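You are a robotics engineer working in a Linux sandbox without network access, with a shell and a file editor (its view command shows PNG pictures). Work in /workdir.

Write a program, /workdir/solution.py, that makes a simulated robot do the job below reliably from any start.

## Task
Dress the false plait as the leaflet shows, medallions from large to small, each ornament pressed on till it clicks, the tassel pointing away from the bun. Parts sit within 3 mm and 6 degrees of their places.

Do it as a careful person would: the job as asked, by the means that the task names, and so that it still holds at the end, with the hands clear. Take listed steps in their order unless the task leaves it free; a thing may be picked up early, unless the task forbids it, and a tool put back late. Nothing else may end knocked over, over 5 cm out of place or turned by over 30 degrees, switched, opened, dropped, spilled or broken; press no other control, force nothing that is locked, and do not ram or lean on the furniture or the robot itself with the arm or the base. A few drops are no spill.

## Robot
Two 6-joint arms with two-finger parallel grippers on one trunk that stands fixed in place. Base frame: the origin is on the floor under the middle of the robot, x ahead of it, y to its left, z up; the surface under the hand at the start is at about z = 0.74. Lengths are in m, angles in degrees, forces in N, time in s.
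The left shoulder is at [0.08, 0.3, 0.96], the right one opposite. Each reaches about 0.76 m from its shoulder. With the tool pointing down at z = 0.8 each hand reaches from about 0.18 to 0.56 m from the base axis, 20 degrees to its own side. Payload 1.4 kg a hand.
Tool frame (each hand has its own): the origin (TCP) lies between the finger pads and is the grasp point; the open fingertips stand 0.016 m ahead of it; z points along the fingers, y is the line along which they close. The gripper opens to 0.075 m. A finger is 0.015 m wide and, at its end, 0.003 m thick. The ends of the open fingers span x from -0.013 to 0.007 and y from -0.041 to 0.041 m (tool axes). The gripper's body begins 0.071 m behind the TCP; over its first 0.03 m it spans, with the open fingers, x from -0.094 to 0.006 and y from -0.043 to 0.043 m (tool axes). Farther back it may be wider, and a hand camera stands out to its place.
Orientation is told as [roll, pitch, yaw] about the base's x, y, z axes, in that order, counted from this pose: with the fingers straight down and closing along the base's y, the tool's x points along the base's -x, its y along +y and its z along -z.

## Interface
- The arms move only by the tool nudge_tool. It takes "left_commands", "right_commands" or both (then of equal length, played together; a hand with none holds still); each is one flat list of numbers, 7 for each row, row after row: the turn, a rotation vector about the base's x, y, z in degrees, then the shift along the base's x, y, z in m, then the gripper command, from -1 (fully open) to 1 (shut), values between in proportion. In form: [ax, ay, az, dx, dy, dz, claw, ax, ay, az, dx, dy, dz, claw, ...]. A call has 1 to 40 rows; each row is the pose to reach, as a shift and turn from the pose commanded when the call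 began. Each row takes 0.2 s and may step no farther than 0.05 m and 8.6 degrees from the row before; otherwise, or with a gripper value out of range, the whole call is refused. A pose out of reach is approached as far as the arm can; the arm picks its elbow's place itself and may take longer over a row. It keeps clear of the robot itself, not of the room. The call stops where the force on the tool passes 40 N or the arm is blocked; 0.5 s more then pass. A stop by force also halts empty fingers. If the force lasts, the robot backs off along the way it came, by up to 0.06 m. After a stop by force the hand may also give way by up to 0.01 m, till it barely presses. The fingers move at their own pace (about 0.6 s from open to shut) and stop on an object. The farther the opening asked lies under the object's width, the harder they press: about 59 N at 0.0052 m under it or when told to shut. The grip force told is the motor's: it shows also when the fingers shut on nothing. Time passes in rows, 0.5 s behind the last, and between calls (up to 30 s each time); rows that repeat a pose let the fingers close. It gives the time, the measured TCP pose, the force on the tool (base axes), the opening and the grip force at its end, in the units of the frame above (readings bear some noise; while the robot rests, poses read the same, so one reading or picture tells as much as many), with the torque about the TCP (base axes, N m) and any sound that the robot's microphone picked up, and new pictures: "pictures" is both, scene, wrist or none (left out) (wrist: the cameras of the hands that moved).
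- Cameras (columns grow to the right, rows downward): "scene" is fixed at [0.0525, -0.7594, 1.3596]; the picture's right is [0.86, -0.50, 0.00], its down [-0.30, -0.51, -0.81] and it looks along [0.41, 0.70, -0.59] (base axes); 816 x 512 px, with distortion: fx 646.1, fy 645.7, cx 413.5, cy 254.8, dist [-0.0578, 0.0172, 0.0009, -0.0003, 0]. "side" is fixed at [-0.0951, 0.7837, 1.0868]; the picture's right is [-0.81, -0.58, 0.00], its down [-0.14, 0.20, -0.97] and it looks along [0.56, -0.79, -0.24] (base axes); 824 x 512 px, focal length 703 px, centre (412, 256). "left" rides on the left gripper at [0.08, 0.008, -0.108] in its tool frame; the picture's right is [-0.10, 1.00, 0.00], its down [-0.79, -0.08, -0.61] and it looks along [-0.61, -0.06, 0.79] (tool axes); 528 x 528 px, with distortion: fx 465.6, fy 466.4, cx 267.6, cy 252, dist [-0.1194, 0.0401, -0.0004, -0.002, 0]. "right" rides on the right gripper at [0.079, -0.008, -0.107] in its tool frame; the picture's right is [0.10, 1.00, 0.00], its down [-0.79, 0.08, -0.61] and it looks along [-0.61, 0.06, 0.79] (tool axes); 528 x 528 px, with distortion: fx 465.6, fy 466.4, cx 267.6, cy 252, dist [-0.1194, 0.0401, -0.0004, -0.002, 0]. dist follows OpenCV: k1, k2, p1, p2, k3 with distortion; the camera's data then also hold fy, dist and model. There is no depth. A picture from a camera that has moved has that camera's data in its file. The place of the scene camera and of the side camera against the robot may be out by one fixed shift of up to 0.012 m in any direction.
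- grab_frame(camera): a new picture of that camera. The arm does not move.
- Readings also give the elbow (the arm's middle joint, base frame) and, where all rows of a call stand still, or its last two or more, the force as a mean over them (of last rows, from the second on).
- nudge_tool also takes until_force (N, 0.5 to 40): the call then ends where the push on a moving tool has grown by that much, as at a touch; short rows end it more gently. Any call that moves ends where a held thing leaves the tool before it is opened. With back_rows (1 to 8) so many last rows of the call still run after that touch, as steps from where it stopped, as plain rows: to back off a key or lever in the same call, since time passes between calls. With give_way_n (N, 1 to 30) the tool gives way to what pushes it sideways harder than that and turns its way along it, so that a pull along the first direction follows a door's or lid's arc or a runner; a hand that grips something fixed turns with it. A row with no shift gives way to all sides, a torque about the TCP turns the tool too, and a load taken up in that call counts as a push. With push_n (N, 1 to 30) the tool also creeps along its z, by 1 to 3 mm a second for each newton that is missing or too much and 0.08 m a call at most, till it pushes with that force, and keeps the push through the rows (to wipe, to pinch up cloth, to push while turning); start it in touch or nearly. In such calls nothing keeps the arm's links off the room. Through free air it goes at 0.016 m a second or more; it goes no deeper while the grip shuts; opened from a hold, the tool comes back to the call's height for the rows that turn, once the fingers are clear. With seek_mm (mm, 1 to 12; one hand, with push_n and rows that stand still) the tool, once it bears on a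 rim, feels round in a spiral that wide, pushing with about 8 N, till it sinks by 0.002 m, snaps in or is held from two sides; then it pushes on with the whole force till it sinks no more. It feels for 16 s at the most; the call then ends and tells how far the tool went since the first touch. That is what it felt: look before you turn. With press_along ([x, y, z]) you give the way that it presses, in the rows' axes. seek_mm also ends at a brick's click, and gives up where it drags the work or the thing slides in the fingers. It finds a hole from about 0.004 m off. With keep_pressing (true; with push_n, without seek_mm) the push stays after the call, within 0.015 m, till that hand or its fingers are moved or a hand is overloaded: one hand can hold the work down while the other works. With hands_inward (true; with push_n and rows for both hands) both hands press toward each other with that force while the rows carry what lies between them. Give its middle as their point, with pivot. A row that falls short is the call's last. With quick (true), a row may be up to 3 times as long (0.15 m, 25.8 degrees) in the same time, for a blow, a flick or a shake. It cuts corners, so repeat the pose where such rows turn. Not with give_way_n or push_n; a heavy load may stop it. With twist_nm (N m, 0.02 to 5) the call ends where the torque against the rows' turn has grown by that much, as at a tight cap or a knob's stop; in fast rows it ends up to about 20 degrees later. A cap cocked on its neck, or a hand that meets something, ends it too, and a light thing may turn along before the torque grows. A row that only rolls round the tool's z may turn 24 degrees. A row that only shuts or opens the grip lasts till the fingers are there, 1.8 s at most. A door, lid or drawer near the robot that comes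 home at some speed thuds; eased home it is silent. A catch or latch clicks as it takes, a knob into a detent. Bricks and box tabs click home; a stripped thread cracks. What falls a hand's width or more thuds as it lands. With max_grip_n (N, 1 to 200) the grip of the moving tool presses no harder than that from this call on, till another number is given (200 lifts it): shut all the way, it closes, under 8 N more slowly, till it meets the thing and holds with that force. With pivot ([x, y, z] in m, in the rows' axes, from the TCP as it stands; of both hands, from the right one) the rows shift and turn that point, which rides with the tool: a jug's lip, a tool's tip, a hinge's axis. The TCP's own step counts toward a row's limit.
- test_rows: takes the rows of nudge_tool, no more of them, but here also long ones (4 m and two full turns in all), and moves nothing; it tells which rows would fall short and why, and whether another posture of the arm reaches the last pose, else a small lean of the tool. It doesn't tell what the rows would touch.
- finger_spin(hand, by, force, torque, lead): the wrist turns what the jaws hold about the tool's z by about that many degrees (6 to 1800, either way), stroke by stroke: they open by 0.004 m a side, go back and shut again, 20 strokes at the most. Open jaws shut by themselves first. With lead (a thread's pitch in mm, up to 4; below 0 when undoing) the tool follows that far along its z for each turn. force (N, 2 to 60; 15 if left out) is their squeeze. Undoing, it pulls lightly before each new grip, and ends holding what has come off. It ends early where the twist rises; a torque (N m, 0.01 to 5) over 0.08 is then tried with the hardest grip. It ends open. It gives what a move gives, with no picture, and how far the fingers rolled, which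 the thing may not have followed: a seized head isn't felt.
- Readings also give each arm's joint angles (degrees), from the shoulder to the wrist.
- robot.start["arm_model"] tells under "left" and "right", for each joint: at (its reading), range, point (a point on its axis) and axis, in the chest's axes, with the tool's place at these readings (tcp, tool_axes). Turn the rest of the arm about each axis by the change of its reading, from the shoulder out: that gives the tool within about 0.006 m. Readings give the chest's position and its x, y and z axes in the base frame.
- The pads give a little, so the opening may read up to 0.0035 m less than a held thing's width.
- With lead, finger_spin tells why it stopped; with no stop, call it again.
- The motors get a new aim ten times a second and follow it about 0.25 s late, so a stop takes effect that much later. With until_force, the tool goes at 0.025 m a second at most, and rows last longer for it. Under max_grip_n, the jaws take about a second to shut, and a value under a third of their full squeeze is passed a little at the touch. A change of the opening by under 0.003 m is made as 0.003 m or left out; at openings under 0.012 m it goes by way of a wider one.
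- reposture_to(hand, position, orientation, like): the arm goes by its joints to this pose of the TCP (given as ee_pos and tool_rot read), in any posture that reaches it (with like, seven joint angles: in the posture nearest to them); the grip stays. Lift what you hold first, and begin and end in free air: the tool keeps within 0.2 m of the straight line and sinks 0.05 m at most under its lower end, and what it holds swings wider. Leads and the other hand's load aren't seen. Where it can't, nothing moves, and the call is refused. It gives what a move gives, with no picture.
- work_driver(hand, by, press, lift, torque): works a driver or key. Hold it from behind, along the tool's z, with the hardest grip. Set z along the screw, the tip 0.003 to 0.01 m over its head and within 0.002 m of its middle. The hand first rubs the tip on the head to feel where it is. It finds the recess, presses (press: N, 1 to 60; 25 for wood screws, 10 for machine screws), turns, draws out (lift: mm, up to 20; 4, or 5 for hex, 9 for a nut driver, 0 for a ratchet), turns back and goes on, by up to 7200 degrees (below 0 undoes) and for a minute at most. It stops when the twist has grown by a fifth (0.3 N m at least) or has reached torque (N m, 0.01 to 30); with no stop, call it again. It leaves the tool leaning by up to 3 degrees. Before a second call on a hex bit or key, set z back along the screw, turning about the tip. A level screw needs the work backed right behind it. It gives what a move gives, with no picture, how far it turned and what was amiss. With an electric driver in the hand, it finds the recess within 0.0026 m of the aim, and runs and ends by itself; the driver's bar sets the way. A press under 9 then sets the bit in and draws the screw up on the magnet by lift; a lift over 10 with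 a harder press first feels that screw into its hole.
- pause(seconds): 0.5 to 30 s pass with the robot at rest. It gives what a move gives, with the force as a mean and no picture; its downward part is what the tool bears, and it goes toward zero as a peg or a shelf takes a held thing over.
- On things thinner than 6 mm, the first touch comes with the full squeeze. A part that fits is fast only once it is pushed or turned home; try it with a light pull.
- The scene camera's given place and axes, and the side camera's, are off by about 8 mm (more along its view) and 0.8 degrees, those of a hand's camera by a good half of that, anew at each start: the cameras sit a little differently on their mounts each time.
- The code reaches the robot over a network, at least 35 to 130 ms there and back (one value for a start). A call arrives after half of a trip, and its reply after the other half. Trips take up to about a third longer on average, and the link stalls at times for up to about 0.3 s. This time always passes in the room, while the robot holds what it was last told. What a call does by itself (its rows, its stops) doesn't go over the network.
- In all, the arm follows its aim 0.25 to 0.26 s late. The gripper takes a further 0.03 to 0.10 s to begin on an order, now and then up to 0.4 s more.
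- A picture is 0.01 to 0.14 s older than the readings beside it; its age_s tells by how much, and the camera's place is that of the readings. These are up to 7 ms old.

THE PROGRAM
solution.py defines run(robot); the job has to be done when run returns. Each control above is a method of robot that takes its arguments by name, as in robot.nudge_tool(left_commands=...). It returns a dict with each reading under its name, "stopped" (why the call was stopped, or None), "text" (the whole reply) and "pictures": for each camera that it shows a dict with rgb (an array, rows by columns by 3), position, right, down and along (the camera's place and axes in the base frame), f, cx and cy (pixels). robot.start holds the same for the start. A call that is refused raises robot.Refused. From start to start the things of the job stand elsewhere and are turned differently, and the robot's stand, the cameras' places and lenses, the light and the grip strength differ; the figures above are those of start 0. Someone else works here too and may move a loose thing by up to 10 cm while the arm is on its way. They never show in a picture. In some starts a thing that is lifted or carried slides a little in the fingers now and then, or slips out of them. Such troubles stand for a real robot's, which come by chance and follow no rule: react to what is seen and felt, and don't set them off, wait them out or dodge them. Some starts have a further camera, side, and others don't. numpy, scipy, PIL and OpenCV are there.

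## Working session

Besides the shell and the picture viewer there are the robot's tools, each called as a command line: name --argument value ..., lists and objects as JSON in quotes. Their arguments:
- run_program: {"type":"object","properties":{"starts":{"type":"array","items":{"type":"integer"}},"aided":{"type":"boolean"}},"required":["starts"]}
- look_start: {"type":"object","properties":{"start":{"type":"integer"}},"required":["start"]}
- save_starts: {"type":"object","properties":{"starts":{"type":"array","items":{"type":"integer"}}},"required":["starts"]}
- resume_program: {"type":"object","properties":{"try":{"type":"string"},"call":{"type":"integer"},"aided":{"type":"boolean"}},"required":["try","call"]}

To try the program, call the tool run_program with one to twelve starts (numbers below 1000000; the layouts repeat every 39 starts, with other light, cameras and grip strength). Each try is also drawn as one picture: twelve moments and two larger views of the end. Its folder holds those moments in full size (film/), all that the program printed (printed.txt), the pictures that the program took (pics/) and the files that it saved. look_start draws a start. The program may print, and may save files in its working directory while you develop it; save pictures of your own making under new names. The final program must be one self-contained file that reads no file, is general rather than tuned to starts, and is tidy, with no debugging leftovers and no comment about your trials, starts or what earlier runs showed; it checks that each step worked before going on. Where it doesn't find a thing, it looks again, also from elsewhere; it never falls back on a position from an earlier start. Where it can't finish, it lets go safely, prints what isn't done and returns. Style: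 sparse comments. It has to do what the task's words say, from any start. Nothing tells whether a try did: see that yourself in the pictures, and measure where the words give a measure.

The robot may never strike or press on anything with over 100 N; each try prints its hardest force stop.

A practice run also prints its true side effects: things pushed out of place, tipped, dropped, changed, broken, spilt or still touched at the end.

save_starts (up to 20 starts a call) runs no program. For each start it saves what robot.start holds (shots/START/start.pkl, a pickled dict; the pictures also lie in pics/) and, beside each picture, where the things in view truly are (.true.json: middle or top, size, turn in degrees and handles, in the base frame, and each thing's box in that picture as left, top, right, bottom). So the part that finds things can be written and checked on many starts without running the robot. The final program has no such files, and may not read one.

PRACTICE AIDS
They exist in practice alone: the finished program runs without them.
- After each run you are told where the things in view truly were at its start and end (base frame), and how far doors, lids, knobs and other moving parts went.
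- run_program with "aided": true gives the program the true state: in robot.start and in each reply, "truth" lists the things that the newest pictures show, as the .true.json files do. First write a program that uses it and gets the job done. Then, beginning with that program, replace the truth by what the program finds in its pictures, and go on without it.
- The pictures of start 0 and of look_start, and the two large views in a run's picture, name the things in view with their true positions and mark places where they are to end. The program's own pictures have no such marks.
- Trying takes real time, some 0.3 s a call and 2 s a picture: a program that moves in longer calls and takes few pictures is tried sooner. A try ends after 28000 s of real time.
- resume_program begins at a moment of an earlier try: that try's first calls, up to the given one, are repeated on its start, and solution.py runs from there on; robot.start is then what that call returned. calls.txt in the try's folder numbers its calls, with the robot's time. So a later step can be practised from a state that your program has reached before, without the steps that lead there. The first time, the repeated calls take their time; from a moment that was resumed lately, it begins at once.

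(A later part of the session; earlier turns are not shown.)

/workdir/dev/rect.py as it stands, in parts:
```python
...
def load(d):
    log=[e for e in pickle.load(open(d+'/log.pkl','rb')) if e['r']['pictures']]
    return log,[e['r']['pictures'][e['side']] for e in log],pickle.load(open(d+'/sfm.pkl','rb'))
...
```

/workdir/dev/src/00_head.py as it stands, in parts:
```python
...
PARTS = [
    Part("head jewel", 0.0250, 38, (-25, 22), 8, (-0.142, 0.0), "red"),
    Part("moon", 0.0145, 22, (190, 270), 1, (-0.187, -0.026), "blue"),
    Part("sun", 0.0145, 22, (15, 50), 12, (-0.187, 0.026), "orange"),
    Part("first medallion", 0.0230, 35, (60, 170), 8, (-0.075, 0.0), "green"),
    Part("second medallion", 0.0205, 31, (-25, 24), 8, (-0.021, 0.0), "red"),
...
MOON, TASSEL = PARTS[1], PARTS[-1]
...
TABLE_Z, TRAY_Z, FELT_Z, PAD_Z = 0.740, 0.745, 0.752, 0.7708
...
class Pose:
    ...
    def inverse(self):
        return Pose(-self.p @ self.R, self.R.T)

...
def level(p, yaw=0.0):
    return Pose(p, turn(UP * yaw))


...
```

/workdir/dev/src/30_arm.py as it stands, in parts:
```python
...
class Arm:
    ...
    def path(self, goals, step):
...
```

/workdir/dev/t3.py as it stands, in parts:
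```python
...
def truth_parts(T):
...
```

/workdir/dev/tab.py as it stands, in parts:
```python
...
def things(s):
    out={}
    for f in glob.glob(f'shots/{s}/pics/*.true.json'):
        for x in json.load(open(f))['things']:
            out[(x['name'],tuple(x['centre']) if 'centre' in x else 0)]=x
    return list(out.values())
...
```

View /workdir/start0/pics/000_scene.png

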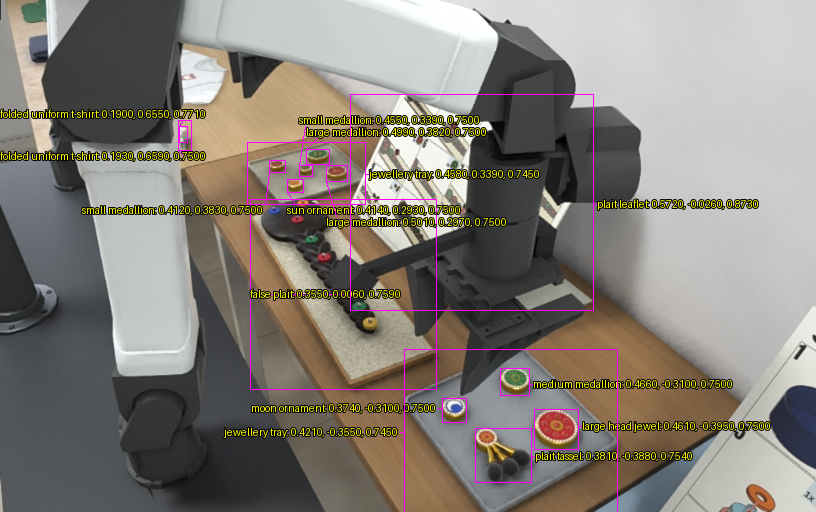

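```bash
cd /workdir && cat dev/pics.py dev/mont.py dev/tab.py; cat dev/exp/e1.py dev/exp/e2.py; python3 dev/pics.py 009_start0 0:24 0.5; python3 -c "
import sys;sys.path.insert(0,'dev')
from tab import things
for x in things(0): print(x)
"
```

```text
import sys,pickle,cv2,numpy as np;sys.path.insert(0,'dev')
from mont import mont
def pics(run):
    log=pickle.load(open(f'runs/{run}/log.pkl','rb')); out=[]
    for i,(n,kw,r) in enumerate(log):
        if n=='grab_frame': out.append((i,r['pictures'][kw['camera']]))
    return out
if __name__=='__main__':
    P=pics(sys.argv[1]); sel=eval('np.r_['+sys.argv[2]+']') if len(sys.argv)>2 else range(len(P))
    sc=float(sys.argv[3]) if len(sys.argv)>3 else .75
    ims=[]
    for k in sel:
        if k>=len(P): break
        im=cv2.resize(P[k][1]['rgb'][:,:,::-1].copy(),None,fx=sc,fy=sc,interpolation=cv2.INTER_AREA if sc<1 else cv2.INTER_CUBIC); cv2.putText(im,f'{k%len(P)}/{P[k][0]}',(4,im.shape[0]-8),0,.7,(0,255,255),2); ims.append(im)
    print(len(P)); cv2.imwrite('dev/a.png',mont(ims,min(len(ims),int(1600/(528*sc)))))
import pickle,cv2,numpy as np,sys
def mont(ims,cols,w=None):
    h=max(i.shape[0] for i in ims); W=max(i.shape[1] for i in ims)
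    rows=(len(ims)+cols-1)//cols
    M=np.zeros((rows*h,cols*W,3),np.uint8)
    for k,i in enumerate(ims):
        M[k//cols*h:k//cols*h+i.shape[0],k%cols*W:k%cols*W+i.shape[1]]=i
    return M
if __name__=='__main__':
    for cam in ('scene','side'):
        ims=[]
        for s in range(12):
            d=pickle.load(open(f'shots/{s}/start.pkl','rb'))
            im=d['pictures'][cam]['rgb'][:,:,::-1].copy() if cam in d['pictures'] else np.zeros((512,816,3),np.uint8)
            im=cv2.resize(im,None,fx=.75,fy=.75,interpolation=cv2.INTER_AREA)
            cv2.putText(im,str(s),(5,25),0,.8,(0,255,255),2)
            ims.append(im)
        cv2.imwrite(f'dev/m_{cam}.png',mont(ims,3))
import json,pickle,numpy as np,glob
def things(s):
    out={}
    for f in glob.glob(f'shots/{s}/pics/*.true.json'):
        for x in json.load(open(f))['things']:
            out[(x['name'],tuple(x['centre']) if 'centre' in x else 0)]=x
    return list(out.values())
if __name__=='__main__':
  for s in range(40):
    t=things(s)
    d=pickle.load(open(f'shots/{s}/start.pkl','rb'))
    g=lambda n:[(x['centre'][:2],x['yaw']) for x in t if n in x['name']]
    print(s,'plait',g('false plait'),'leaf',g('leaflet'),'trays',sorted(g('jewellery tray'),key=lambda a:-a[0][1]),'tassel',g('tassel'), len(d['pictures']))
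  print()
  for s in range(40):
    t=things(s)
    d=pickle.load(open(f'shots/{s}/start.pkl','rb'))
    print(s,' '.join(f"{x['name'].split()[0][:3]}{int(round(x['size'][0]*1000))}:{x['centre'][0]:.2f},{x['centre'][1]:.2f}" for x in sorted(t,key=lambda x:(-x['size'][0],x['name'])) if any(k in x['name'] for k in ('medallion','ornament','head','tassel'))), np.round(d['left_ee_pos'],2), np.round(d['right_ee_pos'],2))
  names=set()
  for s in range(40):
    for x in things(s): names.add((x['name'],tuple(x.get('size',()))))
  print(sorted(names))
def calibrate(arm):
    sg = 1 if arm.side == 'left' else -1
    pics = [arm.picture()]
    arm.go(Pose([.40, sg * .36, 1.0], hand_axes(0, .9)))
    pics.append(arm.picture())
    sh = find_fingertips(View(dict(pics[1], rgb=np.maximum(pics[0]['rgb'], pics[1]['rgb'])), arm.mount))
    print('mount', sh * 1e3, [None if (x := find_fingertips(View(p, arm.mount))) is None else x * 1e3 for p in pics])
    arm.mount.p += sh
    arm.P = np.diag(np.radians([1.5] * 6) ** 2)

def learn(arm, s, z):
    rel = arm.tool.inverse() @ s.pose
    rows = [2, 3, 4]
    H = arm.jacobian(s.pose.p)[rows]
    r = np.r_[z - s.pose.p[2], np.cross(s.pose.R[:, 2], UP)[:2]]
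    N = s.covariance[np.ix_(rows, rows)] + np.diag([.001, .005, .005]) ** 2
    arm.P += np.eye(6) * np.radians(.1) ** 2
    G = arm.P @ H.T @ np.linalg.inv(H @ arm.P @ H.T + N)
    arm.offsets = arm.offsets + G @ r; arm.P -= G @ H @ arm.P
    print('  learn', r * [1e3, 57, 57], np.sqrt(np.diag(N)) * [1e3, 57, 57], np.degrees(arm.offsets), s.support)
    return arm.tool @ rel

def pinch_at(p, yaw, lean):
    R = hand_axes(yaw, lean)
    return Pose(p - R @ PINCH, R)

def show(arm, tag, goal=None):
    e = '' if goal is None else np.r_[(arm.tool.p - goal.p) * 1e3, np.degrees(turn_vector(arm.tool.R @ goal.R.T))]
    extra = {k: v for k, v in arm.reply.items() if not k.startswith(('left', 'right', 'chest', 'text', 'pictures', 'truth')) and v is not None}
    print(tag, arm.tool(PINCH) * 1e3, e, 'F', arm.force, 'gap %.1f' % (arm.gap * 1e3), extra)

def pick(robot, arm, part, lean):
    at = truth_parts(robot.start['truth'])[part]
    arm.opening = 2 * part.radius + .024
    for h in (.08, .035, .025):
        goal = pinch_at(np.r_[at.p[:2], TRAY_Z + .006 + h], 0, lean)
        arm.go(goal); show(arm, 'hover', goal)
        s = find_parts(arm.look(), level(at.p), .04, [part])[part]
        at = learn(arm, s, TRAY_Z + FACE_HEIGHT)
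    goal = pinch_at(at.p - UP * (FACE_HEIGHT - .005), 0, lean)
    arm.go(goal, step=.008); show(arm, 'down', goal)
    s = find_parts(arm.look(), level(at.p), .02, [part]).get(part)
    if s: print('  rel', (s.pose.p - arm.tool(PINCH)) * 1e3, s.support)
    arm.grip(0); show(arm, 'shut', goal)
    hold = arm.tool.inverse() @ level(arm.tool(PINCH) + .004 * UP)
    arm.go(goal.moved(.07 * UP)); show(arm, 'up')
    return hold

def see_held(arm, view, hold, part):
    s = find_parts(view, arm.tool @ hold, .01, [part]).get(part)
    if s is None:
        print('  held not seen'); return hold
    print('  held', (s.pose.p - arm.tool(PINCH)) * 1e3, np.degrees(s.pose.R[:2, 2]), s.support, 'tool', arm.tool.inverse()(s.pose.p) * 1e3, np.degrees(arm.tool.R.T @ s.pose.R[:, 2])[:2])
    return arm.tool.inverse() @ s.pose

def run(robot):
    arm = Arm(robot, 'left')
    calibrate(arm)
    dressed = []
    plait = truth_parts(robot.start['truth'])['plait']
    for part, mode in ((PARTS[3], 'joint'), (PARTS[2], 'cart'), (PARTS[4], 'seek')):
        print('=====', part.name, mode)
        lean = np.radians(22)
        hold = pick(robot, arm, part, lean)
        hold = see_held(arm, arm.look(), hold, part)
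        for h in (.045, .02, .012, .012, None):
            if h:
                now = arm.tool @ hold
                face = level(plait(seat(part).p + h * UP), now.yaw)
                goal = face @ hold.inverse()
                arm.go(goal, step=.03 if h > .04 else .008); show(arm, 'over', goal)
            else: break
            view = arm.look()
            hold = see_held(arm, view, hold, part)
            view.hide((arm.tool @ hold)(np.vstack([spokes(24) * (part.radius + .001) + z * UP for z in (.002, -FACE_HEIGHT)])))
            s = find_plait(view, plait, dressed)
            if s is None: print('  no plait'); continue
            plait = learn(arm, s, PAD_Z)
            print('  off', ((plait @ seat(part)).inverse() @ arm.tool @ hold).p * 1e3)
            T = truth_parts(robot.last['truth'])
            if part in T and 'plait' in T: print('  true', (T['plait'] @ seat(part)).inverse()(T[part].p) * 1e3, T[part].raw['tilt'])
        goal = level(plait(seat(part).p), (arm.tool @ hold).yaw) @ hold.inverse()
        arm.go(goal, step=.004); show(arm, 'seat', goal)
        q0 = arm.aim
        def peek():
            see_held(arm, arm.look(), hold, part)
            T = truth_parts(robot.last['truth'])
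            if part in T and 'plait' in T: print('  true', (T['plait'] @ seat(part)).inverse()(T[part].p) * 1e3, T[part].raw['tilt'], T[part].raw['foot_top_z'], T['plait'].p * 1e3)
        peek()
        if mode == 'seek':
            arm.send([arm.aim] * 3, push_n=24, seek_mm=5, press_along=[0, 0, -1]); show(arm, 'seek', goal); print(arm.reply['text'])
            peek()
        else:
            for k in range(1, 9):
                if mode == 'joint': q = q0 + arm.jacobian((goal @ hold).p)[2] * -3.5 * k / JOINT_STIFFNESS
                else: q = inverse(arm.side, goal.moved(-.005 * k * UP), q0 + arm.offsets) - arm.offsets
                arm.send([q] * 3); show(arm, 'push%d' % k, goal); print('     dq', np.degrees(arm.aim - arm.q))
                if k % 4 == 0: peek()
                if arm.reply['stopped']: break
            arm.send(list(np.linspace(arm.aim, arm.q, 4)))
        arm.grip(2 * part.radius + .01); show(arm, 'open', goal)
        arm.go(goal.moved(.06 * UP), step=.015)
        dressed.append(part)
        view = arm.look()
        s = find_plait(view, plait, dressed); f = find_parts(view, plait @ seat(part), .02, [part]).get(part)
        if s and f: print('  seen', (s.pose @ seat(part)).inverse()(f.pose.p) * 1e3)
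        T = truth_parts(robot.last['truth']); print(T[part].raw, T['plait'].p, T['plait'].yaw)
def follow(self, path):
    way, aims = np.zeros(6), [self.q]
    for before, after in zip(path, path[1:]):
        way = np.clip(way + (after - before) / np.radians(0.1), -1, 1)
        aims.append(after + way * JOINT_SLACK)
    self.send(aims + [aims[-1]] * 2 + [path[-1]])
    self.robot.note('move', side=self.side, path=path, way=way, q=self.q, peak=aims[-1])
Arm.follow = follow
def run(robot):
    rng = np.random.default_rng(1)
    for side, ks in (('left', (3, 4, 6, 7, 2)), ('right', (0, 1, 5, 8))):
        arm = Arm(robot, side); arm.aim = arm.q
        if side == 'right': arm.read(last)
        calibrate(arm)
        T = truth_parts(robot.start['truth'])
        for k in ks:
            part = PARTS[k]
            T.update(truth_parts(robot.last.get('truth', [])))
            if part not in T: print('no truth', part.name); continue
            at = T[part]; yaw = 0
            lean = np.clip((at.p[0] - .3) * 2.2, .05, .7)
            if part is TASSEL: yaw = at.yaw + np.radians(90 + 65)
            arm.opening = 2 * part.radius + .024
            ok = False
            for h, dl, dy in ((.08, 0, 0), (.04, .1, .5), (.035, 0, 0)):
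                goal = pinch_at(np.r_[at.p[:2], TRAY_Z + .006 + h], yaw - dy, lean + dl)
                arm.go(goal)
                s = find_parts(arm.look(), level(at.p), .04, [part]).get(part)
                robot.note('pic', part=k, held=False, tool=vars(arm.tool), mount=vars(arm.mount), gap=arm.gap, at=vars(Pose(at.p, at.R)))
                if s: at = learn(arm, s, TRAY_Z + FACE_HEIGHT); ok = True
                else: print('miss', part.name, h)
            if not ok: continue
            goal = pinch_at(at.p - UP * (FACE_HEIGHT - .005), yaw, lean)
            arm.go(goal, step=.008); robot.note('contact'); show(arm, 'down', goal)
            arm.grip(0); show(arm, 'shut ' + part.name, goal)
            hold = arm.tool.inverse() @ level(arm.tool(PINCH) + .004 * UP, at.yaw); rest = arm.tool
            for h, dl in ((.03, 0), (.06, .15)):
                arm.go(pinch_at(rest(PINCH) + h * UP, yaw, lean + dl)); arm.look()
                robot.note('pic', part=k, held=True, tool=vars(arm.tool), mount=vars(arm.mount), gap=arm.gap, at=vars(arm.tool @ hold))
            for i in range(5):
                arm.go(rest.moved(.04 * UP + rng.normal(size=3) * .002), step=.008)
            arm.go(rest, step=.008); robot.note('contact')
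            arm.grip(2 * part.radius + .012)
            arm.go(rest.moved(.07 * UP))
        last = arm.reply
40
{'name': 'false plait', 'centre': [0.355, 0.006, 0.759], 'size': [0.44, 0.125, 0.038], 'yaw': -93.0, 'tilt': 0, 'foot_top_z': [0.74, 0.778], 'box': [-19, 23, 185, 217]}
{'name': 'large head jewel', 'centre': [0.461, -0.395, 0.75], 'size': [0.05, 0.05, 0.011], 'yaw': -90.0, 'tilt': 0, 'foot_top_z': [0.745, 0.756]}
{'name': 'sun ornament', 'centre': [0.414, 0.293, 0.75], 'size': [0.029, 0.029, 0.011], 'yaw': -89.0, 'tilt': 0, 'foot_top_z': [0.745, 0.756], 'box': [249, 140, 287, 180]}
{'name': 'moon ornament', 'centre': [0.374, -0.31, 0.75], 'size': [0.029, 0.029, 0.011], 'yaw': -90.0, 'tilt': 0, 'foot_top_z': [0.745, 0.756]}
{'name': 'large medallion', 'centre': [0.499, 0.382, 0.75], 'size': [0.046, 0.046, 0.011], 'yaw': -89.0, 'tilt': 0, 'foot_top_z': [0.745, 0.756], 'box': [361, 210, 417, 261]}
{'name': 'large medallion', 'centre': [0.501, 0.297, 0.75], 'size': [0.041, 0.041, 0.011], 'yaw': -89.0, 'tilt': 0, 'foot_top_z': [0.745, 0.756], 'box': [267, 229, 315, 274]}
{'name': 'medium medallion', 'centre': [0.466, -0.31, 0.75], 'size': [0.036, 0.036, 0.011], 'yaw': -90.0, 'tilt': 0, 'foot_top_z': [0.745, 0.756]}
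{'name': 'small medallion', 'centre': [0.412, 0.383, 0.75], 'size': [0.031, 0.031, 0.011], 'yaw': -89.0, 'tilt': 0, 'foot_top_z': [0.745, 0.756], 'box': [365, 117, 410, 162]}
{'name': 'small medallion', 'centre': [0.455, 0.339, 0.75], 'size': [0.026, 0.026, 0.011], 'yaw': -89.0, 'tilt': 0, 'foot_top_z': [0.745, 0.756], 'box': [317, 180, 352, 215]}
{'name': 'plait tassel', 'centre': [0.381, -0.388, 0.754], 'size': [0.068, 0.055, 0.018], 'yaw': -90.0, 'tilt': 0, 'foot_top_z': [0.745, 0.763]}
{'name': 'jewellery tray', 'centre': [0.458, 0.339, 0.745], 'size': [0.185, 0.185, 0.011], 'yaw': -89.0, 'tilt': 0, 'foot_top_z': [0.74, 0.751], 'box': [192, 61, 454, 300]}
{'name': 'jewellery tray', 'centre': [0.421, -0.355, 0.745], 'size': [0.185, 0.185, 0.011], 'yaw': -90.0, 'tilt': 0, 'foot_top_z': [0.74, 0.751]}
{'name': 'school bottle', 'centre': [0.318, -0.63, 0.813], 'size': [0.056, 0.056, 0.146], 'yaw': -90.0, 'tilt': 0, 'foot_top_z': [0.74, 0.886]}
{'name': 'plait leaflet', 'centre': [0.572, -0.026, 0.873], 'size': [0.42, 0.193, 0.265], 'yaw': -90.0, 'tilt': 0, 'foot_top_z': [0.74, 1.005], 'box': [-19, 240, 215, 537]}
{'name': 'folded uniform t-shirt', 'centre': [0.19, 0.655, 0.771], 'size': [0.189, 0.229, 0.021], 'yaw': -89.0, 'tilt': 0, 'foot_top_z': [0.758, 0.783]}
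{'name': 'folded uniform t-shirt', 'centre': [0.193, 0.659, 0.75], 'size': [0.189, 0.229, 0.021], 'yaw': -91.0, 'tilt': 0, 'foot_top_z': [0.738, 0.762]}
```

View /workdir/dev/a.png

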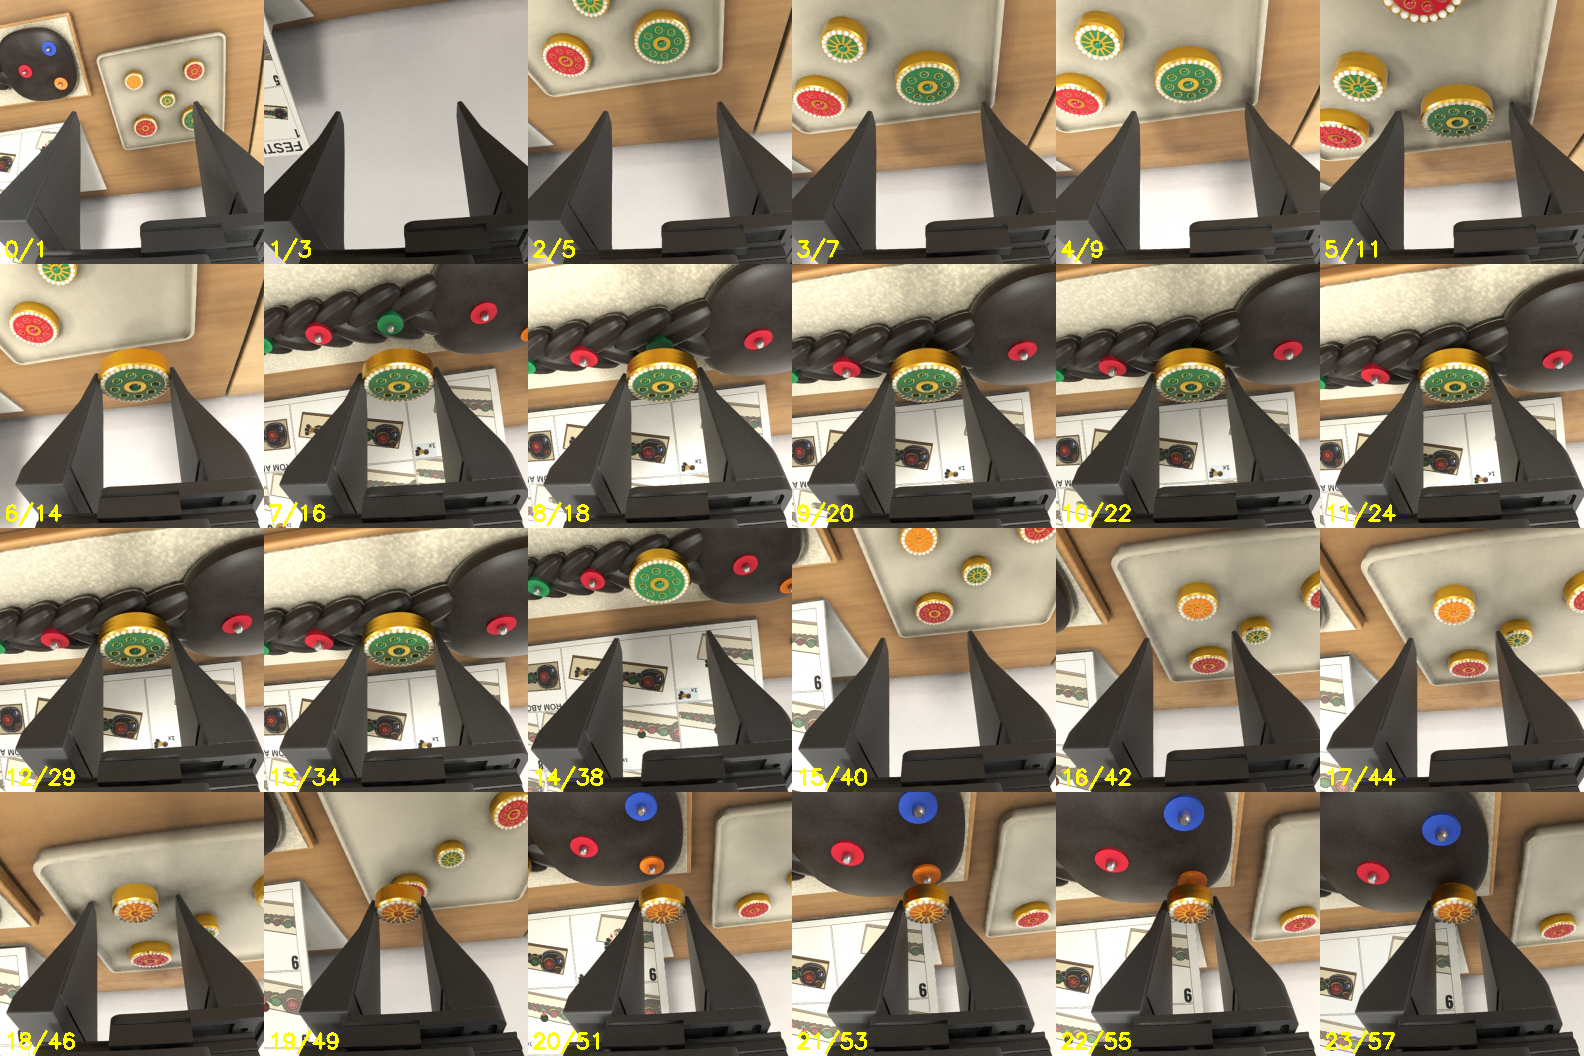

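```bash
cd /workdir && python3 - <<'E'
import sys;sys.path.insert(0,'dev')
from t3 import *
d=pickle.load(open('shots/0/start.pkl','rb'))
for s in ('left','right'):
    m=d['arm_model'][s]
    print({k:(v if k!='joints' else [(j.get('at'),j.get('range')) for j in v]) for k,v in m.items()} if isinstance(m,dict) else m)
for s in range(39):
    th=things(s);T=truth_parts(th)
    pl=[x for x in th if x['name']=='false plait'][0]; lf=[x for x in th if x['name']=='plait leaflet'][0]
    P=level(pl['centre'],np.radians(pl['yaw']))
    t=T.get(TASSEL)
    b=np.array([.06,-.3])
    f=lambda p:'%.3f@%3.0f'%(np.linalg.norm(p[:2]-b),np.degrees(np.arctan2(*(p[:2]-b)[::-1])))
    print(s,pl['foot_top_z'][0],pl['yaw'],lf['yaw'],'tassel',t and (f(t.p),round(np.degrees(t.yaw))),'stud',f(P([.148,0,0])),'leaf',P.inverse()(lf['centre'])[:2]*1e3, 'sunyaw',PARTS[2] in T and round(np.degrees(T[PARTS[2]].yaw)))
E
```

```text
{'at': [-1.28, 12.03, 0.0, 95.22, 71.98, 90.97, -2.65], 'range': [[-148.0, 173.0], [-88.0, 118.0], [0.0, 0.0], [2.0, 175.0], [-88.0, 88.0], [2.0, 178.0], [-118.0, 118.0]], 'point': [[0.06, 0.3, -0.0409], [0.08, 0.3004, 0.0], [0.08, 0.3004, 0.0], [0.135, 0.3017, 0.2582], [0.3867, 0.3073, 0.2428], [0.4272, 0.3082, 0.1694], [0.3882, 0.3079, 0.1336]], 'axis': [[0.0, 0.0, -1.0], [-0.0223, 0.9998, 0.0], [0.0, 0.0, 0.0], [-0.0223, 0.9998, 0.0], [-0.0223, 0.9998, 0.0], [0.9997, 0.0223, 0.0135], [-0.0131, -0.0173, 0.9998]], 'slides': [False, False, False, False, False, False, False], 'tcp': [0.3459, 0.3112, 0.002], 'tool_axes': [[-0.9996, 0.0239, -0.0127], [0.0237, 0.9996, 0.0176], [0.0131, 0.0173, -0.9998]]}
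{'at': [-18.75, 7.23, 0.0, 101.97, 72.71, 90.23, -17.83], 'range': [[-148.0, 173.0], [-88.0, 118.0], [0.0, 0.0], [2.0, 175.0], [-88.0, 88.0], [2.0, 178.0], [-118.0, 118.0]], 'point': [[0.06, -0.3, -0.0409], [0.0789, -0.3064, 0.0], [0.0789, -0.3064, 0.0], [0.1104, -0.3171, 0.2619], [0.3482, -0.3978, 0.238], [0.3832, -0.4097, 0.1627], [0.3447, -0.3968, 0.1288]], 'axis': [[0.0, 0.0, 1.0], [0.3214, 0.9469, 0.0], [0.0, 0.0, 0.0], [0.3214, 0.9469, 0.0], [0.3214, 0.9469, 0.0], [-0.9464, 0.3213, 0.0333], [-0.0329, 0.0069, -0.9994]], 'slides': [False, False, False, False, False, False, False], 'tcp': [0.2964, -0.3952, -0.0007], 'tool_axes': [[-0.9993, 0.0158, 0.033], [0.0161, 0.9999, 0.0064], [-0.0329, 0.0069, -0.9994]]}
0 0.74 -93.0 -90.0 tassel ('0.328@-12', -90) stud 0.328@ 29 leaf [ 20.6  218.38] sunyaw -89
1 0.74 86.0 -90.0 tassel ('0.373@-26', -100) stud 0.435@ 51 leaf [  21.42 -206.01] sunyaw -80
2 0.74 -94.0 -87.0 tassel ('0.365@-13', -91) stud 0.377@ 22 leaf [-46.29 203.27] sunyaw -81
3 0.74 -89.0 -91.0 tassel ('0.411@-32', -92) stud 0.393@  1 leaf [ 28.29 188.53] sunyaw -78Traceback (most recent call last):
  File "<stdin>", line 9, in <module>
IndexError: list index out of range
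```

```bash
cd /workdir && cat > dev/lay.py <<'E'
import sys;sys.path.insert(0,'dev')
from t3 import *
def layout(s):
    th=things(s);T=truth_parts(th)
    g=lambda n:[level(x['centre'],np.radians(x['yaw'])) for x in th if x['name']==n and 'centre' in x]
    pl=g('false plait'); lf=g('plait leaflet')
    if pl: pl[0].p[2]=PAD_Z
    return T,pl[0] if pl else None,lf[0] if lf else None,g('jewellery tray')
if __name__=='__main__':
  for s in range(39):
    T,P,L,_=layout(s); t=T.get(TASSEL); b=np.array([.06,-.3])
    f=lambda p:'%.3f@%3.0f'%(np.linalg.norm(p[:2]-b),np.degrees(np.arctan2(*(p[:2]-b)[::-1])))
    print(s,len(T),P and round(np.degrees(P.yaw)),L and round(np.degrees(L.yaw)),'tassel',t and (f(t.p),round(np.degrees(t.yaw))),'stud',P and f(P([.148,0,0])),'leaf',P and L and (P.inverse()(L.p)[:2]*1e3).round(), 'sunyaw',PARTS[2] in T and round(np.degrees(T[PARTS[2]].yaw)))
E
python3 dev/lay.py
```

```text
0 9 -93 -90 tassel ('0.328@-12', -90) stud 0.328@ 29 leaf [ 21. 218.] sunyaw -89
1 9 86 -90 tassel ('0.373@-26', -100) stud 0.435@ 51 leaf [  21. -206.] sunyaw -80
2 9 -94 -87 tassel ('0.365@-13', -91) stud 0.377@ 22 leaf [-46. 203.] sunyaw -81
3 9 -89 -91 tassel ('0.411@-32', -92) stud 0.393@  1 leaf [ 28. 189.] sunyaw -78
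4 9 -88 None tassel ('0.489@-27', -87) stud 0.458@ -1 leaf None sunyaw -86
5 9 -87 None tassel ('0.282@ -2', -97) stud 0.367@ 34 leaf None sunyaw -89
6 9 -89 None tassel ('0.475@ -8', -98) stud 0.398@ 21 leaf None sunyaw -86
7 9 -90 None tassel ('0.410@-25', -93) stud 0.350@ 10 leaf None sunyaw -93
8 9 -91 None tassel ('0.469@  0', -110) stud 0.478@ 26 leaf None sunyaw -97
9 9 -87 None tassel ('0.387@-29', -90) stud 0.327@  9 leaf None sunyaw -99
10 9 -89 -86 tassel ('0.474@-27', -90) stud 0.404@ -1 leaf [ -6. 198.] sunyaw -94
11 9 -89 None tassel ('0.439@-21', -97) stud 0.459@  8 leaf None sunyaw -89
12 9 -94 None tassel ('0.383@-14', -90) stud 0.389@ 17 leaf None sunyaw -90
13 9 -86 -94 tassel ('0.307@-35', -94) stud 0.272@ 13 leaf [ 41. 205.] sunyaw -90
14 9 -91 -90 tassel ('0.258@-17', -92) stud 0.294@ 31 leaf [-21. 217.] sunyaw -86
15 9 -92 -87 tassel ('0.546@-13', -91) stud 0.394@ 16 leaf [  8. 250.] sunyaw -91
16 9 -91 None tassel ('0.468@-19', -89) stud 0.415@  7 leaf None sunyaw -93
17 9 -87 None tassel ('0.483@-16', -91) stud 0.424@ 13 leaf None sunyaw -84
18 9 -88 None tassel ('0.401@ -8', -90) stud 0.369@ 23 leaf None sunyaw -83
19 9 -94 None tassel ('0.385@-10', -96) stud 0.378@ 24 leaf None sunyaw -93
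20 9 -88 None tassel ('0.434@-24', -84) stud 0.449@  6 leaf None sunyaw -91
21 9 -96 None tassel ('0.465@-10', -90) stud 0.402@ 24 leaf None sunyaw -87
22 9 -85 -93 tassel ('0.321@-23', -79) stud 0.286@ 24 leaf [ 42. 208.] sunyaw -86
23 9 -91 None tassel ('0.343@-14', -79) stud 0.380@ 22 leaf None sunyaw -96
24 9 -94 None tassel ('0.429@-17', -82) stud 0.356@ 15 leaf None sunyaw -94
25 9 -84 -89 tassel ('0.344@-23', -89) stud 0.299@ 18 leaf [ -6. 204.] sunyaw -91
26 9 -90 None tassel ('0.486@-13', -90) stud 0.453@ 11 leaf None sunyaw -96
27 9 -85 None tassel ('0.302@-15', -85) stud 0.376@ 26 leaf None sunyaw -90
28 9 -93 None tassel ('0.425@-18', -85) stud 0.406@ 15 leaf None sunyaw -85
29 9 -85 None tassel ('0.419@-23', -94) stud 0.319@ 10 leaf None sunyaw -90
30 9 -84 None tassel ('0.452@ -2', -92) stud 0.428@ 29 leaf None sunyaw -93
31 9 -93 None tassel ('0.424@ -8', -89) stud 0.455@ 21 leaf None sunyaw -97
32 9 -92 None tassel ('0.387@ -5', -93) stud 0.459@ 24 leaf None sunyaw -86
33 9 -89 None tassel ('0.441@  2', -88) stud 0.412@ 31 leaf None sunyaw -98
34 9 -89 None tassel ('0.436@  1', -102) stud 0.495@ 26 leaf None sunyaw -86
35 9 -94 None tassel ('0.455@ -9', -86) stud 0.384@ 22 leaf None sunyaw -101
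36 9 -86 None tassel ('0.407@-19', -95) stud 0.452@ 11 leaf None sunyaw -92
37 9 -90 None tassel ('0.443@ -3', -91) stud 0.421@ 28 leaf None sunyaw -93
38 9 -95 None tassel ('0.331@-17', -91) stud 0.356@ 17 leaf None sunyaw -80
```

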